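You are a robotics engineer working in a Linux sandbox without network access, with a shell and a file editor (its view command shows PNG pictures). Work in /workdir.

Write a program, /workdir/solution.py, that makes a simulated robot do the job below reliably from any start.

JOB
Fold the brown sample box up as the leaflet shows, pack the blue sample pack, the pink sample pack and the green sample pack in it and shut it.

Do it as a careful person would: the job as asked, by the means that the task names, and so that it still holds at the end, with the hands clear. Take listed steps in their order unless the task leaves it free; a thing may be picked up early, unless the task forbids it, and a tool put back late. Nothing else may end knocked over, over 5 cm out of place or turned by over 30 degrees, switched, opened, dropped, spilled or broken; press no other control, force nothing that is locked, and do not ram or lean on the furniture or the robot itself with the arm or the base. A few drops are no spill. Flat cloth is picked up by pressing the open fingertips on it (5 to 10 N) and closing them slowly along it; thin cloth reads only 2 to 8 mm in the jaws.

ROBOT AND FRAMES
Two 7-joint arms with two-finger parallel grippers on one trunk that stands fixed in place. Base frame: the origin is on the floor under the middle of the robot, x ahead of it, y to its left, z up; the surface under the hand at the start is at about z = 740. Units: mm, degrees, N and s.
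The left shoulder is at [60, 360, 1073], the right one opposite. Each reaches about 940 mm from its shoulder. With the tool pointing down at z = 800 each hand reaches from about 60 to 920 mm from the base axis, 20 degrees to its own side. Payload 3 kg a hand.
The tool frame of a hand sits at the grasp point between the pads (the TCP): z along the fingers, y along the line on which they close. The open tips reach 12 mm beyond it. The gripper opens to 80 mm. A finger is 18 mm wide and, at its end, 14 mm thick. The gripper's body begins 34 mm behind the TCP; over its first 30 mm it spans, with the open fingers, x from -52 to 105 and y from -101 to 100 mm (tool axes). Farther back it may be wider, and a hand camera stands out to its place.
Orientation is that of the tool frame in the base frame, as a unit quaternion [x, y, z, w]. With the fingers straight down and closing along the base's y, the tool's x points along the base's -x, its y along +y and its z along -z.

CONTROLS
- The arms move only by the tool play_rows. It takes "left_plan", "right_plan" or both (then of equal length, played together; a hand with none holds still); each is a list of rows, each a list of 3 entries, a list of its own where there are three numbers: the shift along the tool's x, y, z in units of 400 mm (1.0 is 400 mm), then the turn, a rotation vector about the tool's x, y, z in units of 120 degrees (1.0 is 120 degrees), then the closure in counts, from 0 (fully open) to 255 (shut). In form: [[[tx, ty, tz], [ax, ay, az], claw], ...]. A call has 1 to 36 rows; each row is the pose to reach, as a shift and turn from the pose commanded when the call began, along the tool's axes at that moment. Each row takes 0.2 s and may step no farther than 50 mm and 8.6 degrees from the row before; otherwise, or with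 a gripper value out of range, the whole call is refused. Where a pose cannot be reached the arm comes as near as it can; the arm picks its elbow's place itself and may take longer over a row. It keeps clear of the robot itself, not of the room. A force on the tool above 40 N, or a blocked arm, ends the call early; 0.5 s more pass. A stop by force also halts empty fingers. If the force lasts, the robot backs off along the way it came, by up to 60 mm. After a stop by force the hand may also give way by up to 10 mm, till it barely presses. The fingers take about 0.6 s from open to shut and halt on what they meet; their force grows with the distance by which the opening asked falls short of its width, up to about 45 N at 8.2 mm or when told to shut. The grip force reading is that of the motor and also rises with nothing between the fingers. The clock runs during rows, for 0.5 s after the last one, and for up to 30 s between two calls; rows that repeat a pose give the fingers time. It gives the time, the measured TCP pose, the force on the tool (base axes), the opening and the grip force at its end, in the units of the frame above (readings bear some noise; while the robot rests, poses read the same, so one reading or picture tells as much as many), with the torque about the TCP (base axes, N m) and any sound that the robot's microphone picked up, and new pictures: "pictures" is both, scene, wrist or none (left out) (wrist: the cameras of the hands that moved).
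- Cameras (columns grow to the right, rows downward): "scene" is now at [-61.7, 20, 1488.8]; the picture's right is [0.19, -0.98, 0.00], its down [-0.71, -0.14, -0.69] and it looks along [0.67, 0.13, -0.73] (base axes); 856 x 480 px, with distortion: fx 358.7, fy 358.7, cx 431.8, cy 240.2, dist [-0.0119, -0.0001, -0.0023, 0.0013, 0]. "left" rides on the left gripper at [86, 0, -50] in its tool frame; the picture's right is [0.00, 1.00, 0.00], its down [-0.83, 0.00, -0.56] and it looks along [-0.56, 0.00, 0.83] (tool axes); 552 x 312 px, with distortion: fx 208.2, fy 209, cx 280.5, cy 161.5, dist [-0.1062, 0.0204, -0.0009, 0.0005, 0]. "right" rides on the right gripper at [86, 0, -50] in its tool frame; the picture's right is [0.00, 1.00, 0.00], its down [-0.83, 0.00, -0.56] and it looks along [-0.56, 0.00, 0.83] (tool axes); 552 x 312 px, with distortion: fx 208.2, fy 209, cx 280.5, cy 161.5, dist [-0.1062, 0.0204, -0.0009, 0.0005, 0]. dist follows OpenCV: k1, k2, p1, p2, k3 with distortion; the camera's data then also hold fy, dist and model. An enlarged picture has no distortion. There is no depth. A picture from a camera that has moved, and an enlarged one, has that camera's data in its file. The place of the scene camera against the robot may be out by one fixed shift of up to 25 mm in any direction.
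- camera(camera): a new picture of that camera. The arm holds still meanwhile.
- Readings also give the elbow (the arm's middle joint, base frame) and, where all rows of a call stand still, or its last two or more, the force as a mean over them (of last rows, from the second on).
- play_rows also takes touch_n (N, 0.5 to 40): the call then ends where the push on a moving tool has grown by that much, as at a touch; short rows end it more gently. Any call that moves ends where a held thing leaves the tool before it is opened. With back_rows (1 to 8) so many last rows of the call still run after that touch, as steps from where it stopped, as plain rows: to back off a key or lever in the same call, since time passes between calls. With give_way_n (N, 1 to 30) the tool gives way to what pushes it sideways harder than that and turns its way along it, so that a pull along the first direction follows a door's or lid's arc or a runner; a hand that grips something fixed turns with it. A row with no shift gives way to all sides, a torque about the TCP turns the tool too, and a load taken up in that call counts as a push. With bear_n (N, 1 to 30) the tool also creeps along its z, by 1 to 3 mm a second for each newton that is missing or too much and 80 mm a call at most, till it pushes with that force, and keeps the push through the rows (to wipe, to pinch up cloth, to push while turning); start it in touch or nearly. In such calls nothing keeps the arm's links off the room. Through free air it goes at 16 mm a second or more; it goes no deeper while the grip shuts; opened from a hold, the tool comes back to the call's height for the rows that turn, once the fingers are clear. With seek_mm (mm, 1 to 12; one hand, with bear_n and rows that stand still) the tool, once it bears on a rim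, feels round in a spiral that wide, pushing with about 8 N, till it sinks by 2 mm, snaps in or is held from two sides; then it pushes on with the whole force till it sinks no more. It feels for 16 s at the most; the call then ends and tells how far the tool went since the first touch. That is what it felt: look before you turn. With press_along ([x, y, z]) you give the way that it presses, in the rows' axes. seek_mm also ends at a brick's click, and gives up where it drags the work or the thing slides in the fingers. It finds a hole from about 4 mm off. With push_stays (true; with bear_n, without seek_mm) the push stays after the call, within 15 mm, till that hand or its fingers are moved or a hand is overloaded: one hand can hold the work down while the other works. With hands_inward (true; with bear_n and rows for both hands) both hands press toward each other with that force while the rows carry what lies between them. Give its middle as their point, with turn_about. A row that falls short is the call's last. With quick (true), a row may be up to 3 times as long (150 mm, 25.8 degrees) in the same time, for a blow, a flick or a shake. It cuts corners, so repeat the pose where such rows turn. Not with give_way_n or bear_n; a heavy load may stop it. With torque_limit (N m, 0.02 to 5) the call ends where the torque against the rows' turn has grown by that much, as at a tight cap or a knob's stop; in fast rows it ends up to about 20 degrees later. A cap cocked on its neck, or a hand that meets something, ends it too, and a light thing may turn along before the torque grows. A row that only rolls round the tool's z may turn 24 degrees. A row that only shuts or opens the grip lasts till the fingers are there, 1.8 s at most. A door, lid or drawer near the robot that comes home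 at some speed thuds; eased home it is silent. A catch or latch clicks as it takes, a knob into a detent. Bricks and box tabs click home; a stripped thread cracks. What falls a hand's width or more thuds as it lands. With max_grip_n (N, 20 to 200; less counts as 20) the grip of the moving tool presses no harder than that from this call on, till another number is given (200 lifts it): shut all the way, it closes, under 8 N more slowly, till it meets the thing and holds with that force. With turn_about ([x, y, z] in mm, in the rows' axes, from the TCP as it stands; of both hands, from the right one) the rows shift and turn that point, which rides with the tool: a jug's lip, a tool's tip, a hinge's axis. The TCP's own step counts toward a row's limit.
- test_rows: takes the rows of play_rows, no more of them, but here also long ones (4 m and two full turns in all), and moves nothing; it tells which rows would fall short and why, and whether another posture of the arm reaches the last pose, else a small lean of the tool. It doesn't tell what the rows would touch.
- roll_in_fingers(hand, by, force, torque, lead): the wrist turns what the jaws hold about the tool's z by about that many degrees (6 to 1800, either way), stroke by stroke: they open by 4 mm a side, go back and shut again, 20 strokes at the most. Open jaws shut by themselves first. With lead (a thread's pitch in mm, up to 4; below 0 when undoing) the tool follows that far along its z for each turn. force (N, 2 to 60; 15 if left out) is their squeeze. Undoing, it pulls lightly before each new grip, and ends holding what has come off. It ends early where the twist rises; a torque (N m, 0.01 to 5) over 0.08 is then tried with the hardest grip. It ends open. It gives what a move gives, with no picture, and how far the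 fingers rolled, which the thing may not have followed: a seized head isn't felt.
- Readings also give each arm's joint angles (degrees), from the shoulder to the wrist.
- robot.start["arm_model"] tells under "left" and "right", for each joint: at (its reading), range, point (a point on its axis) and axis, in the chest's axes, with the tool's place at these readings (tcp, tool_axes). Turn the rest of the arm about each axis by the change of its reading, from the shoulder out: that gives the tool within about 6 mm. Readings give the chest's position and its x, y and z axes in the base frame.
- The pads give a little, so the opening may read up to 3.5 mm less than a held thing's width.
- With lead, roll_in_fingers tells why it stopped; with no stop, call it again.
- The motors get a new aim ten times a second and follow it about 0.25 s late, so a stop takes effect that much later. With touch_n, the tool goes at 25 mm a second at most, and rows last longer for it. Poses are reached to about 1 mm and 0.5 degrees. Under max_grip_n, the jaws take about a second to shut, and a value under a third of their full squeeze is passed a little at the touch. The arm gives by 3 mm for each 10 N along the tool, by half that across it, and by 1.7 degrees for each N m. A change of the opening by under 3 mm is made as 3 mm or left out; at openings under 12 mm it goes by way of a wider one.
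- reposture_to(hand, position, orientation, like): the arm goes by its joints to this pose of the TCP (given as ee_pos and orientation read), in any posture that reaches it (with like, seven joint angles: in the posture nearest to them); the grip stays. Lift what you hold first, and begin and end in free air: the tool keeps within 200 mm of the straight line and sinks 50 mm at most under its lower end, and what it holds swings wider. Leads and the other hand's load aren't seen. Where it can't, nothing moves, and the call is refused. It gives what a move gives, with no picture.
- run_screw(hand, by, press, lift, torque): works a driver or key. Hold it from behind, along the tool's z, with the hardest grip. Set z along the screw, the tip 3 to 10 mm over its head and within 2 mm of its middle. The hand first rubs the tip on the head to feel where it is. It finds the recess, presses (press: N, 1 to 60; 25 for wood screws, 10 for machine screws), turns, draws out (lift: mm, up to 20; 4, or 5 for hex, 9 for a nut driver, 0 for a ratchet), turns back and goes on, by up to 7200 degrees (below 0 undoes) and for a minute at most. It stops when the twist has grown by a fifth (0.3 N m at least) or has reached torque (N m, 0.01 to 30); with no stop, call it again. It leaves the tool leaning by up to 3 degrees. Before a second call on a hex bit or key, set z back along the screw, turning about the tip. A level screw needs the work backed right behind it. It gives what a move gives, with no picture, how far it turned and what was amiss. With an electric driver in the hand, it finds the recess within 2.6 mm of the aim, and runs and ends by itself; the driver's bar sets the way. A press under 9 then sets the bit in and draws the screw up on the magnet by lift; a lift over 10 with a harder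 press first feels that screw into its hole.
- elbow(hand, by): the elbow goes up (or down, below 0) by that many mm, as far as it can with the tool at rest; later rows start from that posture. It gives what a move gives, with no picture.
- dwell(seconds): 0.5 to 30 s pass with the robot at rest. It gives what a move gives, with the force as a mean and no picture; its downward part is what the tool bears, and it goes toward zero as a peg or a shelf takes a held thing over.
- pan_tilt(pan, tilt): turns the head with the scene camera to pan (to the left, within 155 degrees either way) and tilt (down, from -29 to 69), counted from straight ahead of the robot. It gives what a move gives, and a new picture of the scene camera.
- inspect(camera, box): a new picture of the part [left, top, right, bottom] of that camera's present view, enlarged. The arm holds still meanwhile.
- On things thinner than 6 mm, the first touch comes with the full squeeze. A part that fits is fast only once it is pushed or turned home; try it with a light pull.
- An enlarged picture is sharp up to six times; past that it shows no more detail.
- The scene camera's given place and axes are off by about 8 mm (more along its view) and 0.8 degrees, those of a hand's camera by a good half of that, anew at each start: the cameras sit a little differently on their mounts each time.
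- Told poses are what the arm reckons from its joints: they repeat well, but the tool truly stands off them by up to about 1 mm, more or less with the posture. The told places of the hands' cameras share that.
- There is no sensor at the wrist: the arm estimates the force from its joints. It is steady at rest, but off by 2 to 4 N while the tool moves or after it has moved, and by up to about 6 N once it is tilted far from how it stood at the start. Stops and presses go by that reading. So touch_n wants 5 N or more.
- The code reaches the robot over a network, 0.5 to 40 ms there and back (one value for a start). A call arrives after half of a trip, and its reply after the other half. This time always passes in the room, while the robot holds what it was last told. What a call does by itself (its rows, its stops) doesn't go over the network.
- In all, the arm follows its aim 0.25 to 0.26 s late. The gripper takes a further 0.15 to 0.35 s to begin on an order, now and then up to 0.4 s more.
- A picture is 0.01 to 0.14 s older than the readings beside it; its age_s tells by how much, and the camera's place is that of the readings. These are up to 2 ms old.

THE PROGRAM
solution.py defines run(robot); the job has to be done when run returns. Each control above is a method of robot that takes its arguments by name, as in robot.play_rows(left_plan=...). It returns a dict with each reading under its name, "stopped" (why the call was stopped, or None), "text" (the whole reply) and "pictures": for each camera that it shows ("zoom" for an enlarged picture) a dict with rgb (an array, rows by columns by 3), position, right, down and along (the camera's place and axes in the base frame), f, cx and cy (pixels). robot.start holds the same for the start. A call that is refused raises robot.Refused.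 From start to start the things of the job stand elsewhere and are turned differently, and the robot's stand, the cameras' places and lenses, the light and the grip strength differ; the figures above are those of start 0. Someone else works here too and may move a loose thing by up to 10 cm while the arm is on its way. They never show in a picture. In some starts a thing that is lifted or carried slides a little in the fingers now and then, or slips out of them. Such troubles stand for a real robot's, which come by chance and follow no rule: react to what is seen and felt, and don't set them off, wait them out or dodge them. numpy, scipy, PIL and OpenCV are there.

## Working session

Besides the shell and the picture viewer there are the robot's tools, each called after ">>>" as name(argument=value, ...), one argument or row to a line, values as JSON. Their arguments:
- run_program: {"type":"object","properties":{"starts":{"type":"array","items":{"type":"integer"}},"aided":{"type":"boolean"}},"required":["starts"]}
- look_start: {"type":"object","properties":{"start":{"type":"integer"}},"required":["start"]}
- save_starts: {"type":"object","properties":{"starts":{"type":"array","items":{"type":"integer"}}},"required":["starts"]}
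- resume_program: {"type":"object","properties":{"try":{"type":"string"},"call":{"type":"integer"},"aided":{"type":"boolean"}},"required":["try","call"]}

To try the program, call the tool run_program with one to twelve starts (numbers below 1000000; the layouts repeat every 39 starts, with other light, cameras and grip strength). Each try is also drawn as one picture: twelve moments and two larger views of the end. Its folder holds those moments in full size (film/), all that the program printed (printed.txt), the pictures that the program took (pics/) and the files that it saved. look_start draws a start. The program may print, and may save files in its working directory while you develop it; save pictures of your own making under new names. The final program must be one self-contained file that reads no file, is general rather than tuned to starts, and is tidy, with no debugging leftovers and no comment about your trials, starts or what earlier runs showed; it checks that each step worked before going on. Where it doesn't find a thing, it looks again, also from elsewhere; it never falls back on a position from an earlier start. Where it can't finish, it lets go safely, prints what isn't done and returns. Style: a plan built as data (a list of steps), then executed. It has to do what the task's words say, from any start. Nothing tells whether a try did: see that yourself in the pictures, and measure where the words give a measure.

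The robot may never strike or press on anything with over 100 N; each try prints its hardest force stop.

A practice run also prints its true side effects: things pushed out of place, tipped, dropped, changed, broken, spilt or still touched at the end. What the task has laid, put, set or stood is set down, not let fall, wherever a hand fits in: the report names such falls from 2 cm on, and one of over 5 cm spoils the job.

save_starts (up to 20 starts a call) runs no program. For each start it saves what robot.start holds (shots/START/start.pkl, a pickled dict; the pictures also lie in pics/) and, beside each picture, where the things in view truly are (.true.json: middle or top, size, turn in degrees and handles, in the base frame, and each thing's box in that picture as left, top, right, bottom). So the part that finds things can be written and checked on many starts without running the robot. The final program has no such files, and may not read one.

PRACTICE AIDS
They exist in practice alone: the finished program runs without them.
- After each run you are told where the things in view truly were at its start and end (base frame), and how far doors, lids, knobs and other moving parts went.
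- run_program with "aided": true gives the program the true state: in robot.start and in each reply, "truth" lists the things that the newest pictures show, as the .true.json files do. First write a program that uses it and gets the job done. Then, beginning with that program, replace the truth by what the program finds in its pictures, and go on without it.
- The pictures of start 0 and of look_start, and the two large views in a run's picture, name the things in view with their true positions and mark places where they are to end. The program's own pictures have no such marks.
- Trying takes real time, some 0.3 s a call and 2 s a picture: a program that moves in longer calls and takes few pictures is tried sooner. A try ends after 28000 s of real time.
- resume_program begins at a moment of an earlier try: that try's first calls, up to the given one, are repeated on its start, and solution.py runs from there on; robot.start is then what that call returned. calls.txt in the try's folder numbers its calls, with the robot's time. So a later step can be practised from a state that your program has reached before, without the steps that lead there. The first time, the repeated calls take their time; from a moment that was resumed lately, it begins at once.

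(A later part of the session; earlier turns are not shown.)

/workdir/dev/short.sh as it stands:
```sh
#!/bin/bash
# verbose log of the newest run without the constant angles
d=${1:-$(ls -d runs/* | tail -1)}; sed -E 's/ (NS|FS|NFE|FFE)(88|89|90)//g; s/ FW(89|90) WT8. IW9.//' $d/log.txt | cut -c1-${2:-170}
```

```bash
cd /workdir && dev/short.sh "" 170 | sed 's/NBE8. FBE8. //; s/FW90 WT7. IW10. //'
```

```text
edge 342 left 448 station 499 -40 box(498,-42,179)  b(68,-260,9,-34) p(-103,-332,9,25) g(-224,-236,9,-83) err(1.4,0.9,-0.4) NS+89 FS+89 NFE+90 FFE+90 FW+89
4 t325 raise the back wall 
      5 L[14.5 -232.4 189.8] f[0.4 -0.3 2.1] w30.0 g0 R[6.2 405.9 190.1] f[-0.2 0.5 1.7] w0.0 g34 box(498,-42,179) NBE88 FBE88
      6 L[0.4 -78.0 79.2] f[-2.1 0.8 1.4] w30.0 g0 R[-0.5 379.2 21.3] f[-0.6 -1.2 1.1] w0.0 g34 box(498,-42,179) NBE88 FBE88
      8 L[0.4 -77.9 39.4] f[-0.2 1.3 2.3] w30.0 g0 box(498,-42,179) NBE88 FBE88
      9 L[0.4 -77.9 39.5] f[-0.5 1.2 2.6] w9.1 g44 box(498,-42,179) NBE88 FBE88
      10 L[0.3 -85.0 40.9] f[-1.0 1.6 0.6] w9.4 g43 box(498,-40,179,t9) NBE88 FBE88
      11 R[0.1 315.6 21.2] f[-0.7 0.4 0.7] w0.0 g34 box(498,-40,179,t10) NBE88 FBE88
      12 L[0.3 -78.5 39.9] f[0.3 -1.1 1.2] w9.4 g44 box(498,-41,179) L6
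      13 R[0.2 83.2 187.3] f[-0.3 2.4 -0.8] w0.0 g34 box(498,-42,179) BW87 L10
      15 R[0.0 384.7 112.7] f[-0.9 0.6 0.9] w0.0 g33 box(498,-41,179) BW38
      16 L[0.2 -78.3 40.0] f[-0.7 1.3 0.8] w30.2 g0 box(498,-41,179) BW38
      17 L[-0.6 -79.0 100.3] f[-1.8 0.6 1.2] w30.2 g0 box(498,-41,179) BW38
      18 L[28.1 -386.0 190.3] f[-1.2 0.1 1.7] w30.2 g0 R[12.2 435.0 189.8] f[0.7 -0.4 -0.4] w0.0 g34 box(498,-41,179) BW38
      19 L[42.9 -540.7 189.8] f[-0.8 1.1 0.9] w30.2 g0 R[18.5 459.3 190.2] f[0.2 1.0 1.4] w0.0 g34 box(498,-41,179) BW38
    ok box(498,-41,179) BW38  err(1.4,0.2,0.0) NFE+90 FFE+90
21 t360 fold the near wing up 
      22 R[-44.6 184.1 175.9] f[-0.5 0.2 1.1] w0.0 g34 box(498,-41,179) BW38
      24 R[-45.0 260.7 23.4] f[0.6 -0.9 1.8] w0.0 g34 box(498,-54,179,t32) BW32
      25 L[145.1 217.6 19.7] f[-0.2 1.3 3.5] w0.0 g32 box(498,-54,179,t32) BW32
      26 L[145.3 217.8 14.8] f[-0.1 -0.2 7.1] w0.0 g32 R[-44.5 260.8 16.0] f[3.7 0.6 15.5] w0.0 g34 box(498,-55,179,t32) BW32
      27 R[-44.9 260.8 15.5] f[5.1 2.2 21.4] w0.0 g34 box(498,-55,179,t32) BW32
      28 R[-44.9 260.8 15.4] f[5.6 2.2 23.9] w0.0 g34 box(498,-55,179,t32) BW32
      29 L[139.8 217.4 14.6] f[2.3 -0.6 5.1] w0.0 g31 box(498,-55,179,t32) BW32
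      30 L[139.2 217.7 14.6] f[10.7 -2.6 7.3] w0.0 g32 box(498,-55,179,t32) BW32
      31 L[122.5 216.8 45.5] f[8.5 -3.4 5.7] w0.0 g32 box(501,-54,179,t32) NW52 BW32
      32 L[145.8 217.5 17.8] f[-1.5 1.1 1.4] w0.0 g32 box(501,-54,179,t32) NW22 BW32
      33 L[77.8 217.9 22.7] f[-2.5 1.2 7.8] w0.0 g32 box(501,-54,179,t32) NW157 BW32
      35 L[110.5 217.2 88.2] f[-0.7 1.1 1.7] w0.0 g32 box(501,-54,179,t32) NW91 BW32
      36 L[38.6 -539.2 190.7] f[-0.9 -0.5 0.2] w0.0 g32 box(501,-54,179,t32) NW91 BW32
      38 R[-44.7 184.4 175.2] f[0.8 0.1 0.5] w0.0 g34 box(501,-54,179,t32) NW91 BW32
      39 R[22.0 459.6 190.3] f[0.3 -1.4 0.5] w0.0 g34 box(501,-54,179,t32) NW91 BW32
41 t418 NEED# put the blank back <- box(501,-54,179,t32) NW91 BW32 err(-3.8,-204.8,-179.4) NFE+90 FFE+90 NW-113 BW+5
      42 R[92.1 0.5 79.6] f[0.2 0.4 0.2] w30.0 g0 box(501,-54,179,t32) NW91 BW32
      44 R[92.3 0.3 39.4] f[-0.2 0.2 0.8] w30.0 g0 box(501,-54,179,t32) NW91 BW32
      45 R[92.4 0.3 39.4] f[-0.1 0.2 0.6] w0.0 g34 box(501,-54,179,t32) NW91 BW32
      46 R[62.4 -0.5 40.3] f[-0.5 -0.4 -0.4] w0.0 g34 box(501,-54,179,t32) NW91 BW32
      47 R[15.6 79.8 40.0] f[1.1 -0.5 1.0] w0.0 g34 box(501,-54,179,t32) NW91 BW32
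      48 R[-76.4 79.4 39.7] f[-1.0 1.4 -0.7] w0.0 g34 box(437,-54,194,t30) NW91 BW32
      49 R[-76.5 79.7 40.1] f[-1.0 1.0 -1.4] w30.0 g0 box(435,-42,193,t13) NW91 BW31
      50 R[-77.3 79.1 80.1] f[-0.2 -0.7 0.0] w30.0 g0 box(435,-40,193) NW91 BW33
      51 R[-76.8 79.3 80.4] f[-1.0 -0.6 0.6] w30.0 g0 box(432,-36,176) NW85 BW33
      52 R[-76.7 79.2 79.3] f[0.0 -0.8 0.2] w30.0 g0 box(432,-36,176) NW85 BW33
      53 R[-76.8 79.8 39.0] f[0.5 0.8 0.2] w30.0 g0 box(432,-40,176,t16) NW85 BW31
      54 R[-76.8 79.8 39.1] f[0.5 0.7 -0.1] w0.0 g34 box(432,-39,176,t13) NW85 BW31
      55 R[-122.6 -0.6 40.2] f[-0.7 0.8 0.6] w0.0 g34 box(431,-42,176,t20) NW85 BW30
      56 R[-92.5 217.8 40.2] f[0.5 -1.7 1.2] w0.0 g34 box(452,1,159) NBE120 FBE87 NW85 BW31
      57 R[-92.5 217.8 40.3] f[0.6 -1.5 1.2] w30.0 g0 box(448,5,158) NBE117 FBE87 NW85 BW31
      58 R[-91.7 217.9 90.1] f[0.8 -0.6 -0.2] w30.0 g0 box(449,7,157) NW85 BW31
      59 R[-25.7 -241.5 189.9] f[-0.0 1.3 -0.9] w30.0 g0 box(449,7,157) NW85 BW31
62 t461 NEED# put the blank back #2 <- box(449,7,157) NW85 BW31 err(1.5,0.8,0.4) FFE+90 NW-107
      63 R[92.8 -0.2 79.4] f[-1.4 0.5 -0.2] w30.0 g0 box(449,7,157) NW85 BW31
      65 R[92.0 0.4 39.2] f[0.0 -0.5 -0.3] w30.0 g0 box(449,7,157) NW85 BW31
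      66 R[92.3 0.3 39.2] f[-0.5 -0.7 -0.1] w2.6 g44 box(449,6,157) NW85 BW31
      67 R[22.3 60.1 39.8] f[-0.7 -0.5 0.7] w2.4 g45 box(498,-40,180) NW85 BW31
      68 R[22.0 61.3 40.1] f[-1.2 -0.7 1.3] w30.7 g0 box(498,-41,180) NW85 BW32
      69 R[21.8 61.6 89.9] f[-0.8 0.5 -0.2] w30.7 g0 box(498,-41,180) NW85 BW32
      70 R[-212.9 461.7 189.6] f[0.1 -1.4 -0.1] w30.7 g0 box(498,-41,180) NW85 BW32
    ok box(498,-41,180) NW85 BW32  err(1.8,0.4,0.1) FFE+90 NW-107
72 t478 fold the near wing up #2 <- box(498,-41,180) NW85 BW32 err(1.8,0.4,0.1) FFE+90 NW-107
      73 R[-44.9 202.1 160.5] f[0.3 0.6 0.7] w0.0 g35 box(498,-41,180) NW85 BW32
      75 R[-44.7 260.1 23.1] f[0.8 1.2 0.2] w0.0 g34 box(498,-53,180,t31) NW85 BW31
      76 L[144.8 218.6 20.6] f[-2.4 0.4 2.1] w0.0 g32 box(498,-53,180,t31) NW85 BW31
      77 L[144.6 218.6 14.8] f[-2.5 -1.0 5.6] w0.0 g32 R[-44.9 261.0 15.9] f[4.6 0.3 15.1] w0.0 g34 box(498,-54,180,t31) NW85 BW31
      78 R[-45.0 260.8 15.5] f[6.4 0.9 23.1] w0.0 g34 box(498,-54,180,t31) NW85 BW31
      79 L[139.1 217.8 14.8] f[-0.3 -0.3 3.1] w0.0 g32 box(498,-54,180,t31) NW85 BW31
      80 L[133.1 218.0 14.7] f[2.2 -0.5 3.0] w0.0 g32 box(498,-54,180,t31) NW85 BW31
      81 L[130.9 217.5 14.7] f[1.6 -0.9 3.5] w0.0 g32 box(498,-54,180,t31) NW85 BW31
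      82 L[128.6 217.9 14.8] f[0.8 -0.1 3.1] w0.0 g31 box(498,-54,180,t31) NW85 BW31
      83 L[125.1 217.5 14.7] f[0.4 -0.6 3.1] w0.0 g31 box(498,-54,180,t31) NW85 BW31
   TROUBLE the fingertip has missed the edge
      84 L[120.7 206.3 72.5] f[-1.4 1.5 1.1] w0.0 g32 box(498,-54,180,t31) NW85 BW31
      85 R[-44.9 273.3 65.5] f[-0.4 -0.4 -1.0] w0.0 g34 box(499,-54,180,t31) NW85 BW31
      86 L[29.2 -540.1 190.2] f[-1.1 1.2 2.1] w0.0 g32 box(499,-54,180,t31) NW85 BW31
      87 R[31.8 459.7 189.8] f[-1.1 0.4 0.2] w0.0 g34 box(499,-54,180,t31) NW85 BW31
91 t513 NEED# put the blank back <- box(499,-54,180,t31) NW85 BW31 err(44.4,10.4,-25.6) FFE+90 BW-7
      92 R[92.5 -0.3 79.4] f[0.3 0.8 0.4] w30.0 g0 box(497,-70,183) NW85 BW33
   TROUBLE the box has been moved
      94 R[93.7 0.7 138.9] f[0.3 1.4 -1.4] w30.0 g0 box(497,-70,183) NW85 BW33
      95 R[-131.3 443.3 189.7] f[0.5 -0.5 0.5] w30.0 g0 box(497,-70,183) NW85 BW33
    ok box(497,-70,183) NW85 BW33  err(1.4,1.0,0.4) FFE+90
99 t525 fold the near wing up #3 <- box(497,-70,183) NW85 BW33 err(1.4,1.0,0.4) FFE+90
      100 R[-44.9 197.3 164.1] f[0.3 0.5 0.3] w0.0 g34 box(497,-70,183) NW85 BW33
      102 R[-44.8 260.2 23.0] f[-0.0 -0.3 0.3] w0.0 g34 box(498,-82,183,t32) NW85 BW32
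      103 L[120.9 217.2 36.6] f[-0.1 0.6 2.0] w0.0 g32 box(498,-82,183,t32) NW85 BW32
      104 R[-44.8 260.4 16.1] f[4.5 0.9 16.8] w0.0 g34 box(498,-83,183,t32) NW85 BW32
      105 R[-44.8 260.4 15.6] f[5.3 0.9 20.6] w0.0 g35 box(498,-83,183,t32) NW85 BW32
      106 L[79.1 217.9 19.2] f[4.5 -2.6 10.0] w0.0 g32 box(498,-83,183,t32) NW166 BW32
      108 L[107.4 217.5 87.9] f[-1.8 0.6 1.2] w0.0 g32 box(498,-83,183,t32) NW99 BW32
      109 L[-4.2 -569.6 189.5] f[-1.8 0.2 1.4] w0.0 g32 box(498,-83,183,t32) NW99 BW32
      111 R[-45.3 197.7 164.4] f[0.4 -0.0 0.5] w0.0 g34 box(498,-83,183,t32) NW99 BW32
      112 R[54.2 428.9 189.9] f[0.5 -0.1 0.6] w0.0 g34 box(498,-83,183,t32) NW99 BW32
    ok box(498,-83,183,t32) NW99 BW32  err(49.0,13.5,-29.0) FFE+90 NW-11 BW-5
114 t569 NEED# put the blank back <- box(498,-83,183,t32) NW99 BW32 err(49.0,13.5,-29.0) FFE+90 NW-11 BW-5
      115 R[92.4 0.2 79.0] f[0.6 0.5 1.2] w30.0 g0 box(498,-102,186) NW99 BW34
   TROUBLE the box has been moved
      117 R[93.9 -0.3 138.7] f[-0.0 0.5 -1.2] w30.0 g0 box(498,-102,186) NW99 BW34
      118 R[-119.0 420.4 189.5] f[0.2 -0.1 0.0] w30.0 g0 box(498,-102,186) NW99 BW34
122 t582 NEED# put the blank back #2 <- box(498,-102,186) NW99 BW34 err(1.0,0.2,0.0) FFE+90 NW-11
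      123 R[92.5 -0.2 79.4] f[0.0 0.0 -0.2] w30.0 g0 box(498,-102,186) NW99 BW34
      125 R[91.9 0.1 38.8] f[-0.6 -0.9 1.4] w30.0 g0 box(498,-102,186) NW99 BW34
      126 R[91.8 -0.0 38.9] f[-0.8 -1.0 1.3] w2.6 g44 box(498,-102,186) NW99 BW34
      127 R[85.5 -71.1 39.4] f[0.4 -0.1 0.3] w2.4 g44 box(498,-40,180) NW99 BW34
      128 R[85.5 -71.3 40.6] f[-0.0 -0.1 0.4] w30.7 g0 box(498,-40,180) NW99 BW34
      129 R[85.1 -71.2 90.0] f[-0.2 0.2 0.5] w30.7 g0 box(498,-40,180) NW99 BW34
      130 R[70.4 393.3 189.8] f[-0.1 0.1 0.8] w30.7 g0 box(498,-40,180) NW99 BW34
    ok box(498,-40,180) NW99 BW34  err(1.0,0.1,-0.3) FFE+90 NW-11
132 t597 fold the far wing up 
      133 L[40.2 176.7 121.3] f[-0.7 2.0 2.0] w0.0 g32 box(498,-40,180) NW99 BW34
      135 L[39.4 221.3 23.1] f[-1.2 2.3 2.2] w0.0 g32 box(498,-53,180,t32) NW99 BW32
      136 R[-144.8 244.1 19.5] f[0.7 -0.2 0.9] w0.0 g34 box(498,-53,180,t32) NW99 BW32
      137 L[39.5 221.3 16.4] f[2.5 -2.9 14.3] w0.0 g32 R[-144.8 244.6 14.8] f[1.7 0.2 3.5] w0.0 g34 box(498,-54,180,t32) NW99 BW32
      138 L[39.6 221.2 15.4] f[4.2 -5.6 21.4] w0.0 g32 box(498,-54,180,t32) NW99 BW32
      139 L[39.7 221.3 15.3] f[4.6 -6.3 23.6] w0.0 g31 box(498,-54,180,t32) NW99 BW32
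      140 L[39.6 221.3 15.2] f[5.2 -7.3 25.5] w0.0 g32 box(498,-54,180,t32) NW99 BW32
      141 R[-139.3 243.9 14.8] f[-2.5 -2.0 2.0] w0.0 g34 box(498,-54,180,t32) NW99 BW32
      142 R[-137.1 245.3 15.4] f[-15.1 0.9 -0.6] w0.0 g34 box(498,-55,180,t32) NW99 BW32
      143 R[-118.3 246.2 48.2] f[-6.8 3.6 7.1] w0.0 g34 box(499,-55,179,t32) NW99 FW58 BW32
      144 R[-142.2 244.1 18.1] f[0.2 1.6 0.6] w0.0 g34 box(499,-55,179,t32) NW99 FW25 BW32
      145 R[-76.7 244.4 23.7] f[-0.3 -0.3 5.8] w0.0 g34 box(499,-56,179,t32) NW99 FW158 BW32
      147 R[-106.6 244.0 91.7] f[-0.7 -0.0 1.5] w0.0 g34 box(499,-56,179,t32) NW99 FW92 BW32
      148 R[26.5 460.1 190.0] f[1.0 -0.2 -0.2] w0.0 g34 box(499,-56,179,t32) NW99 FW92 BW32
      149 L[40.1 176.8 120.3] f[-2.0 1.4 0.8] w0.0 g32 box(499,-55,179,t32) NW99 FW92 BW32
      150 L[32.2 -539.5 190.2] f[-1.5 -0.3 3.3] w0.0 g32 box(499,-55,179,t32) NW99 FW92 BW32
    ok box(499,-55,179,t32) NW99 FW92 BW32  err(43.5,4.2,-30.6) FFE+90 NW-11
152 t646 NEED# put the blank back <- box(499,-55,179,t32) NW99 FW92 BW32 err(43.5,4.2,-30.6) FFE+90 NW-11
      153 R[92.6 0.0 79.1] f[-0.1 -0.1 -0.5] w30.0 g0 box(496,-69,183) NW99 FW92 BW34
   TROUBLE the box has been moved
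      155 R[93.0 -0.3 138.9] f[2.2 0.3 0.3] w30.0 g0 box(496,-69,183) NW99 FW92 BW34
      156 R[-173.7 420.9 189.5] f[-0.5 0.9 0.2] w30.0 g0 box(496,-69,183) NW99 FW92 BW34
    ok box(496,-69,183) NW99 FW92 BW34  err(1.4,0.4,0.7) FFE+90 NW-11
160 t658 fold the flap up 
      161 L[0.4 153.4 95.6] f[-0.5 1.8 1.3] w0.0 g32 box(496,-69,183) NW99 FW92 BW34
      163 L[-0.1 186.3 22.2] f[-1.5 0.7 1.8] w0.0 g32 box(497,-82,183,t31) NW99 FW92 BW32
      164 R[-8.3 340.7 19.7] f[1.7 0.5 -0.6] w0.0 g34 box(497,-82,183,t31) NW99 FW92 BW32
      165 L[0.1 186.7 16.4] f[1.3 -5.2 14.0] w0.0 g31 R[-7.8 340.3 14.6] f[0.8 2.1 5.0] w0.0 g34 box(497,-82,183,t32) NW99 FW92 BW32
      166 L[0.1 186.8 16.3] f[3.1 -8.6 21.6] w0.0 g32 box(497,-82,183,t32) NW99 FW92 BW32
      167 L[0.1 186.8 16.2] f[3.6 -9.3 23.4] w0.0 g32 box(497,-82,183,t32) NW99 FW92 BW32
      168 R[-7.2 336.1 14.7] f[1.3 6.8 3.0] w0.0 g34 box(497,-82,183,t32) NW99 FW92 BW32
      169 R[-7.3 334.9 14.4] f[3.2 15.9 4.7] w0.0 g34 box(497,-82,183,t32) NW99 FW92 BW32
      170 R[-7.6 317.0 47.1] f[4.2 8.1 6.2] w0.0 g34 box(497,-82,184,t32) NW98 FW92 F57 BW32
      171 R[-7.5 340.6 18.0] f[-0.2 0.0 0.3] w0.0 g34 box(497,-82,184,t32) NW98 FW92 F25 BW32
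      172 R[-7.9 293.6 37.8] f[1.6 4.4 -0.6] w0.0 g34 box(497,-82,184,t32) NW98 FW92 F105 BW32
      174 R[-8.3 321.5 81.7] f[1.5 1.2 -0.7] w0.0 g34 box(497,-82,183,t32) NW98 FW92 F54 BW32
      175 R[55.3 428.6 190.4] f[2.4 1.0 1.3] w0.0 g34 box(497,-83,183,t32) NW98 FW92 F54 BW32
      176 L[-0.3 153.1 95.4] f[1.1 0.7 -0.1] w0.0 g32 box(497,-82,183,t32) NW98 FW92 F54 BW32
      177 L[-8.9 -568.9 190.0] f[-1.0 0.1 2.3] w0.0 g32 box(497,-82,183,t32) NW98 FW92 F54 BW32
    ok box(497,-82,183,t32) NW98 FW92 F54 BW32  err(-1.6,-181.6,179.6) FFE+90 NW-11 F+38
179 t698 set the tray well on the table 
      180 R[45.1 -88.6 190.1] f[-1.0 -0.3 -0.1] w30.0 g0 box(497,-82,183,t32) NW98 FW92 F54 BW32
      181 R[91.7 -0.2 79.8] f[-0.8 -0.9 0.3] w30.0 g0 box(497,-82,183,t32) NW98 FW92 F54 BW32
      183 R[92.1 -0.4 38.8] f[-0.5 0.3 0.5] w30.0 g0 box(497,-82,183,t32) NW98 FW92 F54 BW32
      184 R[92.1 -0.3 39.0] f[-0.1 0.5 0.7] w2.2 g44 box(493,-80,182,t31) NW98 FW89 F54 BW32
      185 R[-29.3 227.0 40.5] f[-0.8 -0.6 0.4] w2.2 g44 box(328,-199,296,t30) NW98 FW89 F54 BW32
      186 R[-78.9 226.7 40.7] f[0.0 -1.2 0.5] w2.2 g44 box(492,-227,0,t30) NW98 FW89 F54 BW32
      187 R[-78.9 227.6 40.9] f[0.2 -0.3 0.1] w30.2 g0 box(493,-225,0,t30) NW98 FW89 F54 BW32
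      188 R[-78.6 226.6 90.0] f[-0.2 -1.3 -0.1] w30.2 g0 box(493,-225,0,t30) NW98 FW89 F54 BW32
      189 R[-36.5 -235.8 189.7] f[-0.3 -1.0 -0.2] w30.2 g0 box(493,-225,0,t30) NW98 FW89 F54 BW32
191 t723 set the tray well on the table #2 <- box(493,-225,0,t30) NW98 FW89 F54 BW32 err(-16.2,197.0,-179.0) NW-11 FW+4 F+38
      192 R[92.7 -0.1 80.3] f[-0.4 0.2 0.2] w30.2 g0 box(493,-225,0,t30) NW98 FW89 F54 BW32
      194 R[89.9 -0.4 49.7] f[-1.0 4.5 26.4] w30.5 g1 box(493,-223,0,t31) NW98 FW93 F54 BW31
      195 R[93.1 -0.0 39.2] f[3.0 0.5 3.3] w0.0 g30 box(502,-225,359,t31) NW98 FW41 F54 BW31
      196 R[70.9 10.9 40.7] f[0.2 0.2 2.1] w0.0 g30 box(509,-244,355,t33) NW98 FW41 F54 BW32
      197 R[70.9 10.9 40.9] f[0.0 0.5 1.1] w30.0 g0 box(505,-252,349,t32) NW98 FW42 F54 BW32
      198 R[70.3 11.6 90.0] f[-0.3 0.8 -0.5] w30.0 g0 box(506,-252,349,t32) NW98 FW67 F54 BW32
      199 R[15.7 472.8 190.0] f[-1.3 -0.2 -0.4] w30.0 g0 box(506,-252,349,t32) NW98 FW67 F54 BW32
202 t740 set the tray well on the table #3 <- box(506,-252,349,t32) NW98 FW67 F54 BW32 err(29.0,187.6,-180.0) NW-11 FW+27 F+38
      203 R[92.4 -0.7 79.6] f[0.7 0.7 0.4] w30.0 g0 box(506,-252,349,t32) NW98 FW67 F54 BW32
      205 R[92.2 -0.1 39.4] f[-0.3 0.4 0.6] w30.0 g0 box(506,-252,349,t32) NW98 FW67 F54 BW32
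      206 R[92.0 -0.1 41.6] f[-1.3 1.3 7.1] w1.9 g44 box(495,-250,349,t32) NW98 FW88 F54 BW32
      207 R[129.7 0.6 41.8] f[-0.7 -0.3 6.0] w1.9 g44 box(494,-231,0,t33) NW98 FW88 F54 BW33
      208 R[129.6 0.9 41.9] f[0.7 0.3 0.5] w30.0 g0 box(494,-231,0,t32) NW98 FW85 F54 BW32
      209 R[130.6 0.7 90.2] f[-0.2 0.5 -0.9] w30.0 g0 box(494,-231,0,t32) NW98 FW85 F54 BW32
      210 R[-19.3 440.6 189.9] f[-0.2 0.8 -1.3] w30.0 g0 box(494,-231,0,t32) NW98 FW85 F54 BW32
    ok box(494,-231,0,t32) NW98 FW85 F54 BW32  err(-1.2,195.5,178.1) NW-11 FW+8 F+38 BW-5
end 212
```

```bash
cd /workdir && sed -n 1,330p src/b_eyes.py
```

```text
# ------------------------------------------------------------------------- model of the box

def mirrored(outline):
    return [(-x, y) for x, y in outline]


def symmetric(half):
    return half + mirrored(half[::-1])


def both_sides(name, parent, outline):
    """A pair of panels; {} in the parent's name stands for the side."""
    return {f'{side} {name}': (parent.format(side), points)
            for side, points in (('near', outline), ('far', mirrored(outline)))}


# Each panel's parent and its outline on the flat blank, from one end of its crease to the other.
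OUTLINES = {
    'floor': (None, symmetric([(91.5, -81.6), (91.5, 81.6)])),
    **both_sides('side', 'floor', [(91.5, -78.2), (139.6, -78.2), (139.6, 78.2), (91.5, 78.2)]),
    **both_sides('front ear', '{} side', [(95, -78.2), (95, -139), (127.7, -139), (137.7, -119), (137.7, -78.2)]),
    **both_sides('back ear', '{} side', [(95, 78.2), (95, 134), (127.7, 134), (137.7, 114), (137.7, 78.2)]),
    'front wall': ('floor', symmetric([(93, -81.6), (93, -129.7)])),
    'wall top': ('front wall', symmetric([(88.5, -129.7), (88.5, -136.5)])),
    'inner wall': ('wall top', symmetric([(88.5, -136.5), (86, -184.5)])),
    'back wall': ('floor', symmetric([(91.5, 81.6), (91.5, 129.7)])),
    'lid': ('back wall', symmetric([(87, 129.7), (87, 282.7)])),
    **both_sides('wing', 'lid', [(87, 133.5), (101, 141), (116, 158), (127, 180), (127, 262), (87, 276)]),
    'flap': ('lid', symmetric([(83, 282.7), (70.5, 322)])),
}


class Panel:
    """A convex piece of the blank, in the box frame as it lies flat."""

    def __init__(self, parent, outline):
        points = np.array([(x, y, CARD / 2) for x, y in outline])
        edges = np.roll(points, -1, axis=0) - points
        normals = np.cross(edges, UP) / np.linalg.norm(edges, axis=1, keepdims=True)
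        self.normals = normals * np.sign(normals[0] @ (points[0] - points.mean(0)))
        self.limits = (self.normals * points).sum(1)
        self.parent, self.hinge = parent, points[0]
        self.axis = np.cross(UP, self.normals[-1])
        self.corners = np.concatenate([points - UP * CARD / 2, points + UP * CARD / 2])
        samples = [(start + unit(edge) * way, normal) for start, edge, normal in zip(points, edges, self.normals)
                   for way in np.arange(RIM_STEP / 2, np.linalg.norm(edge), RIM_STEP)]
        self.rim, self.outward = map(np.array, zip(*samples))

    def contains(self, points):
        return (points @ self.normals.T < self.limits).all(1)

    def rim_clear_of(self, panels, distance):
        """The points of the rim, and their normals, that have none of these panels so far beyond them."""
        free = ~np.any([panel.contains(self.rim + self.outward * distance) for panel in panels], axis=0)
        return self.rim[free], self.outward[free]


RIM_STEP = 2.5
PANELS = {name: Panel(*entry) for name, entry in OUTLINES.items()}
HINGES = list(PANELS)[1:]
CUT_EDGES = {name: panel.rim_clear_of([p for n, p in PANELS.items() if n == panel.parent or p.parent == name], 0.3)
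             for name, panel in PANELS.items()}
BLANK_OUTLINE = [np.concatenate(part) for part in zip(*(p.rim_clear_of(PANELS.values(), 9) for p in PANELS.values()))]


def placed_panels(box, angles):
    """Turn and shift that take each panel from the flat blank to the base frame."""
    places = {'floor': (box.R, box.origin)}
    for name in HINGES:
        panel = PANELS[name]
        (R, shift), fold = places[panel.parent], turn(panel.axis, angles[name])
        places[name] = R @ fold, shift + R @ (panel.hinge - fold @ panel.hinge)
    return places


def solids(places):
    return [PANELS[name].corners @ R.T + shift for name, (R, shift) in places.items()]


def visible_cut_edges(places, eye):
    """Points on the cut edges that can be seen from eye, and how squarely each one is seen."""
    points = np.concatenate([CUT_EDGES[name][0] @ R.T + shift for name, (R, shift) in places.items()])
    normals = np.concatenate([CUT_EDGES[name][1] @ R.T for name, (R, _) in places.items()])
    rays = (eye - points) / np.linalg.norm(eye - points, axis=1, keepdims=True)
    facing = (rays * normals).sum(1)
    points, rays, facing = points[facing > 0], rays[facing > 0], facing[facing > 0]
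    for name, (R, shift) in places.items():
        start, way = (points - shift) @ R, rays @ R
        length = (CARD / 2 - start[:, 2]) / (way[:, 2] + 1e-9)
        facing[(length > 0.5) & PANELS[name].contains(start + way * length[:, None])] = 0
    return points, facing


class Pack(Frame):
    """A pack with the middle of its underside so far over the table, and one end raised by pitch."""

    def __init__(self, x, y, yaw, underside=0.0, pitch=0.0):
        super().__init__(x, y, yaw)
        self.underside, self.pitch = underside, pitch

    def corners(self):
        signs = [(a, b, c) for a in (-1, 1) for b in (-1, 1) for c in (-1, 1)]
        corners = signs * (vec(*PACK) / 2 - 0.7) @ turn((0, 1, 0), self.pitch)
        return self.to_base(corners + UP * (self.underside + PACK[2] / 2))


# ---------------------------------------------------------------------------------- pictures

# A tint is a pair of log colour ratios, which shade and exposure leave alone; these count from the table's.
TINT_AXES = np.array([(0.75, 1), (-1, 0), (0.25, -1)], np.float32)
ROOM_TINT = (0.065, 0.05)       # the median of a wide view
TINTS = {'table': (0, 0), 'card': (0.12, 0.5), 'blue': (-0.11, -0.52), 'pink': (0.32, 0.22), 'green': (-0.24, -0.09)}

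GRID = 4.0       # mm per cell in a map of the table
MAP_X, MAP_Y = np.meshgrid(np.arange(150, 1100, GRID), np.arange(-900, 750, GRID), indexing='ij')


def sample(image, pixels, outside=0.0):
    pixels = np.asarray(pixels, np.float32)
    grid = pixels if pixels.ndim == 3 else pixels[None]
    return cv2.remap(image, grid, None, cv2.INTER_LINEAR, borderValue=outside).reshape(pixels.shape[:-1] + image.shape[2:])


def filled(shape, outlines):
    """A mask of the convex hulls of these sets of pixels."""
    mask = np.zeros(shape, np.uint8)
    for pixels in outlines:
        cv2.fillConvexPoly(mask, cv2.convexHull((np.clip(pixels, -4000, 4000) * 16).astype(np.int32)), 1, shift=4)
    return mask


def disc(radius):
    return cv2.getStructuringElement(cv2.MORPH_ELLIPSE, (2 * radius + 1,) * 2)


def climb(score, start, steps, halvings=3):
    """Searches along one value after the other, in ever smaller steps; gives the best values and their score."""
    values, best = np.array(start, float), score(start)
    for level in range(halvings + 1):
        for _ in range(6):
            before = best
            for step in np.diag(steps)[np.flatnonzero(steps)] / 2 ** level:
                for sign in (1, -1):
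                    while (trial := score(values + sign * step)) > best:
                        values, best = values + sign * step, trial
            if best == before:
                break
    return values, best


class Camera:
    """What is learnt about a camera: how it sits on its mount (shift, then turn) and the tint it gives the table."""

    def __init__(self, spread):
        self.spread, self.error, self.tint = np.repeat(spread, 3), np.zeros(6), np.zeros(2)


class View:
    """A picture without distortion, and the camera that took it."""

    def __init__(self, picture, camera):
        self.camera, rgb = camera, picture['rgb']
        self.K = np.array([(picture['f'], 0, picture['cx']), (0, picture.get('fy', picture['f']), picture['cy']), (0, 0, 1)])
        if 'dist' in picture:
            rgb = cv2.undistort(rgb, self.K, vec(*picture['dist']))
        self.told_place = vec(*picture['position'])
        self.told_axes = np.column_stack([picture[axis] for axis in ('right', 'down', 'along')])
        levels = np.log(cv2.GaussianBlur(rgb.astype(np.float32), (0, 0), 0.8) + 4)
        self.shape, self.light, self.tint = rgb.shape[:2], levels.mean(2), levels @ TINT_AXES
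        self.correct(camera.error)

    def correct(self, error):
        self.eye = self.told_place + self.told_axes @ error[:3]
        self.axes = self.told_axes @ Rotation.from_rotvec(np.radians(error[3:])).as_matrix()

    def project(self, points):
        rays = (points - self.eye) @ self.axes @ self.K.T
        return rays[..., :2] / np.maximum(rays[..., 2:], 1)

    def on_level(self, rays, height):
        return self.eye + rays * (TABLE + height - self.eye[2]) / np.minimum(rays[..., 2:], -1e-3)

    def points_at(self, pixels, height):
        return self.on_level(np.insert(pixels, 2, 1, axis=-1) @ np.linalg.inv(self.K).T @ self.axes.T, height)

    def from_above(self, image, height=0):
        return sample(image, self.project(np.dstack([MAP_X, MAP_Y, np.full_like(MAP_X, TABLE + height)])))

    def likeness(self, name):
        """From 1 for pixels of this tint to -1 for those of another one."""
        tint = self.tint - self.camera.tint.astype(np.float32)
        off = {n: np.hypot(tint[..., 0] - a, tint[..., 1] - b) for n, (a, b) in TINTS.items()}
        own, size = off.pop(name), np.hypot(*TINTS[name])
        rival = np.minimum(np.min(list(off.values()), axis=0), size)
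        return np.clip((rival - own) / size * 1.6, -1, 1).astype(np.float32)

    def covered(self, bodies):
        return filled(self.shape, [self.project(corners) for corners in bodies])

    def learn_tint(self, card):
        self.camera.tint = np.median(self.tint[self.covered(card) > 0], axis=0) - TINTS['card']


# ---------------------------------------------------------------------------- finding the box

def search_table(view, angles, near, yaws):
    """Where on the table a box of this shape covers most card, to a few mm and degrees, and what share."""
    half = int(360 / GRID)
    card = np.pad(view.from_above(view.likeness('card')), half)
    found = []
    for yaw in yaws:
        shadows = [view.on_level(corners - view.eye, 0) - near.origin
                   for corners in solids(placed_panels(Frame(near.x, near.y, yaw), angles))]
        stencil = filled((2 * half + 1,) * 2, [points[:, 1::-1] / GRID + half for points in shadows])
        _, score, _, (column, line) = cv2.minMaxLoc(cv2.matchTemplate(card, stencil.astype(np.float32), cv2.TM_CCORR))
        found.append((score - abs(wrap(yaw - near.yaw)), Frame(MAP_X[line, column], MAP_Y[line, column], yaw),
                      score / stencil.sum()))
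    return max(found, key=lambda entry: entry[0])[1:]


Fit = namedtuple('Fit', 'score box angles')


class BoxMatcher:
    """Scores a box against an enlarged picture: card within its outline, dotted flutes along its cut edges."""

    def __init__(self, view):
        self.view, self.card = view, view.likeness('card')
        xx, yy, xy = (cv2.Sobel(view.light, cv2.CV_32F, *order) for order in ((2, 0), (0, 2), (1, 1)))
        dots = cv2.GaussianBlur(np.sqrt(np.abs(xx * yy - xy * xy)), (0, 0), 1.3)
        self.flutes = np.minimum(dots, 0.4) * cv2.dilate((self.card > 0).astype(np.uint8), disc(3)) - 0.08

    def score(self, box, angles):
        places = placed_panels(box, angles)
        mask = self.view.covered(solids(places))
        points, facing = visible_cut_edges(places, self.view.eye)
        edges = sample(self.flutes, self.view.project(points)) @ np.minimum(2 * facing, 1)
        return cv2.mean(self.card, mask)[0] * cv2.countNonZero(mask) + 80 * edges

    def refine(self, box, angles, names, step):
        def unpack(values):
            return Frame(*values[:3]), {**angles, **dict(zip(names, values[3:]))}

        values, score = climb(lambda v: self.score(*unpack(v)), [box.x, box.y, box.yaw] + [angles[n] for n in names],
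                              step * vec(1, 1, 0.5, *[1.5] * len(names)), 2)
        return Fit(score, *unpack(values))

    def fit(self, box, angles, loose):
        """Each loose panel is tried at all angles, and taken to be at another one only for a clear gain."""
        score, box, angles = self.refine(box, angles, [], 3)
        for name in loose:
            trials = [{**angles, name: angle} for angle in np.arange(0, 112, 2.5)]
            gains = [self.score(box, trial) - 4 * min(abs(trial[name] - angles[name]), 20) for trial in trials]
            if max(gains) > score:
                angles = trials[np.argmax(gains)]
                score = self.score(box, angles)
        return self.refine(box, angles, loose, 1.5)


def outline_in(view, blank, reach_px):
    """Points of the flat blank's outline, with the place and the normal of the edge that the view shows for each."""
    points, outward = BLANK_OUTLINE
    hidden_face = ((view.eye - blank.to_base(points)) * (outward @ blank.R.T)).sum(1) < 0
    points = points + UP * CARD / 2 * hidden_face[:, None]
    pixels = view.project(blank.to_base(points))
    along = view.project(blank.to_base(points + np.cross(UP, outward))) - pixels
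    normals = along[:, ::-1] * (1, -1) / np.linalg.norm(along, axis=1, keepdims=True)
    normals *= np.sign(((view.project(blank.to_base(points + outward)) - pixels) * normals).sum(1, keepdims=True))
    ways = np.linspace(-reach_px, reach_px, 41)
    profiles = sample(view.likeness('card'), pixels[:, None] + ways[:, None] * normals[:, None], np.nan)
    clean = (profiles[:, :5].mean(1) > 0.4) & (profiles[:, -5:].mean(1) < -0.4) & np.isfinite(profiles).all(1)
    edge = pixels + normals * reach_px * profiles.mean(1, keepdims=True)
    return points[clean], edge[clean], normals[clean]


def calibrate(views, blanks):
    """Finds the blank's place and each camera's error together, from the outline in all the views."""
    cameras = list(dict.fromkeys(view.camera for view in views))
    spread = np.concatenate([camera.spread for camera in cameras])

    def misses(values):
        blank, errors = Frame(*values[:3]), dict(zip(cameras, values[3:].reshape(-1, 6)))
        found = [values[3:] / spread]
        for view, (points, edge, normals) in zip(views, outlines):
            view.correct(errors[view.camera])
            off = ((view.project(blank.to_base(points)) - edge) * normals).sum(1)
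            found.append(0.5 * off / (1 + off ** 2) ** 0.25)
        return np.concatenate(found)

    values = np.concatenate([(blanks[-1].x, blanks[-1].y, blanks[-1].yaw)] + [camera.error for camera in cameras])
    for reach_px in (9, 5, 4):
        outlines = [outline_in(view, blank, reach_px) for view, blank in zip(views, blanks)]
        values = least_squares(misses, values).x
        miss = np.sqrt(np.mean(misses(values) ** 2))
        blanks = [Frame(*values[:3])] * len(views)
    for camera, error in zip(cameras, values[3:].reshape(-1, 6)):
        camera.error = error
    return blanks[0] if miss < 0.4 and min(len(points) for points, _, _ in outlines) > 100 else None


def bare_table(view):
    """The cells of the map that show the table, which is greener than what is round it."""
    redness = view.from_above(view.tint[..., 0] - np.float32(view.camera.tint[0]) - 0.03)
    return cv2.GaussianBlur(redness, (0, 0), 1.0) < -0.002


def table_edges(table):
    """x of the table's front edge and y of its left one."""
    xs, ys = MAP_X[:, 0], MAP_Y[0]
    share = table[:, (ys > -600) & (ys < 280)].mean(1)
    steps = (share[6:] - share[:-6])[xs[3:-3] < 650]
    front = xs[3 + np.argmax(np.convolve(steps, np.ones(5), 'same'))] + 12     # its front face is in view too
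    share = table[(xs > front + 10) & (xs < front + 300)].mean(0)
    steps = (share[:-6] - share[6:]) * (ys[3:-3] > 150)
    return front, ys[3 + np.argmax(np.convolve(steps, np.ones(5), 'same'))]


# -------------------------------------------------------------------------- finding the packs

def pack_patches(view, allowed, height=PACK[2]):
    """For each colour, the hull of the patch at an allowed place that has the most of it."""
    patches, taken = {}, np.zeros(view.shape, np.uint8)
    for colour in ('pink', 'green', 'blue'):       # blue comes last: all labels have a blue band
        likeness = view.likeness(colour)
        pixels = cv2.medianBlur(((likeness > 0) & (taken == 0)).astype(np.uint8), 3)
        _, labels, stats, _ = cv2.connectedComponentsWithStats(cv2.dilate(pixels, disc(6)))
        most = 450       # mm2
        for label in np.flatnonzero(stats[1:, cv2.CC_STAT_AREA] > 250) + 1:
```

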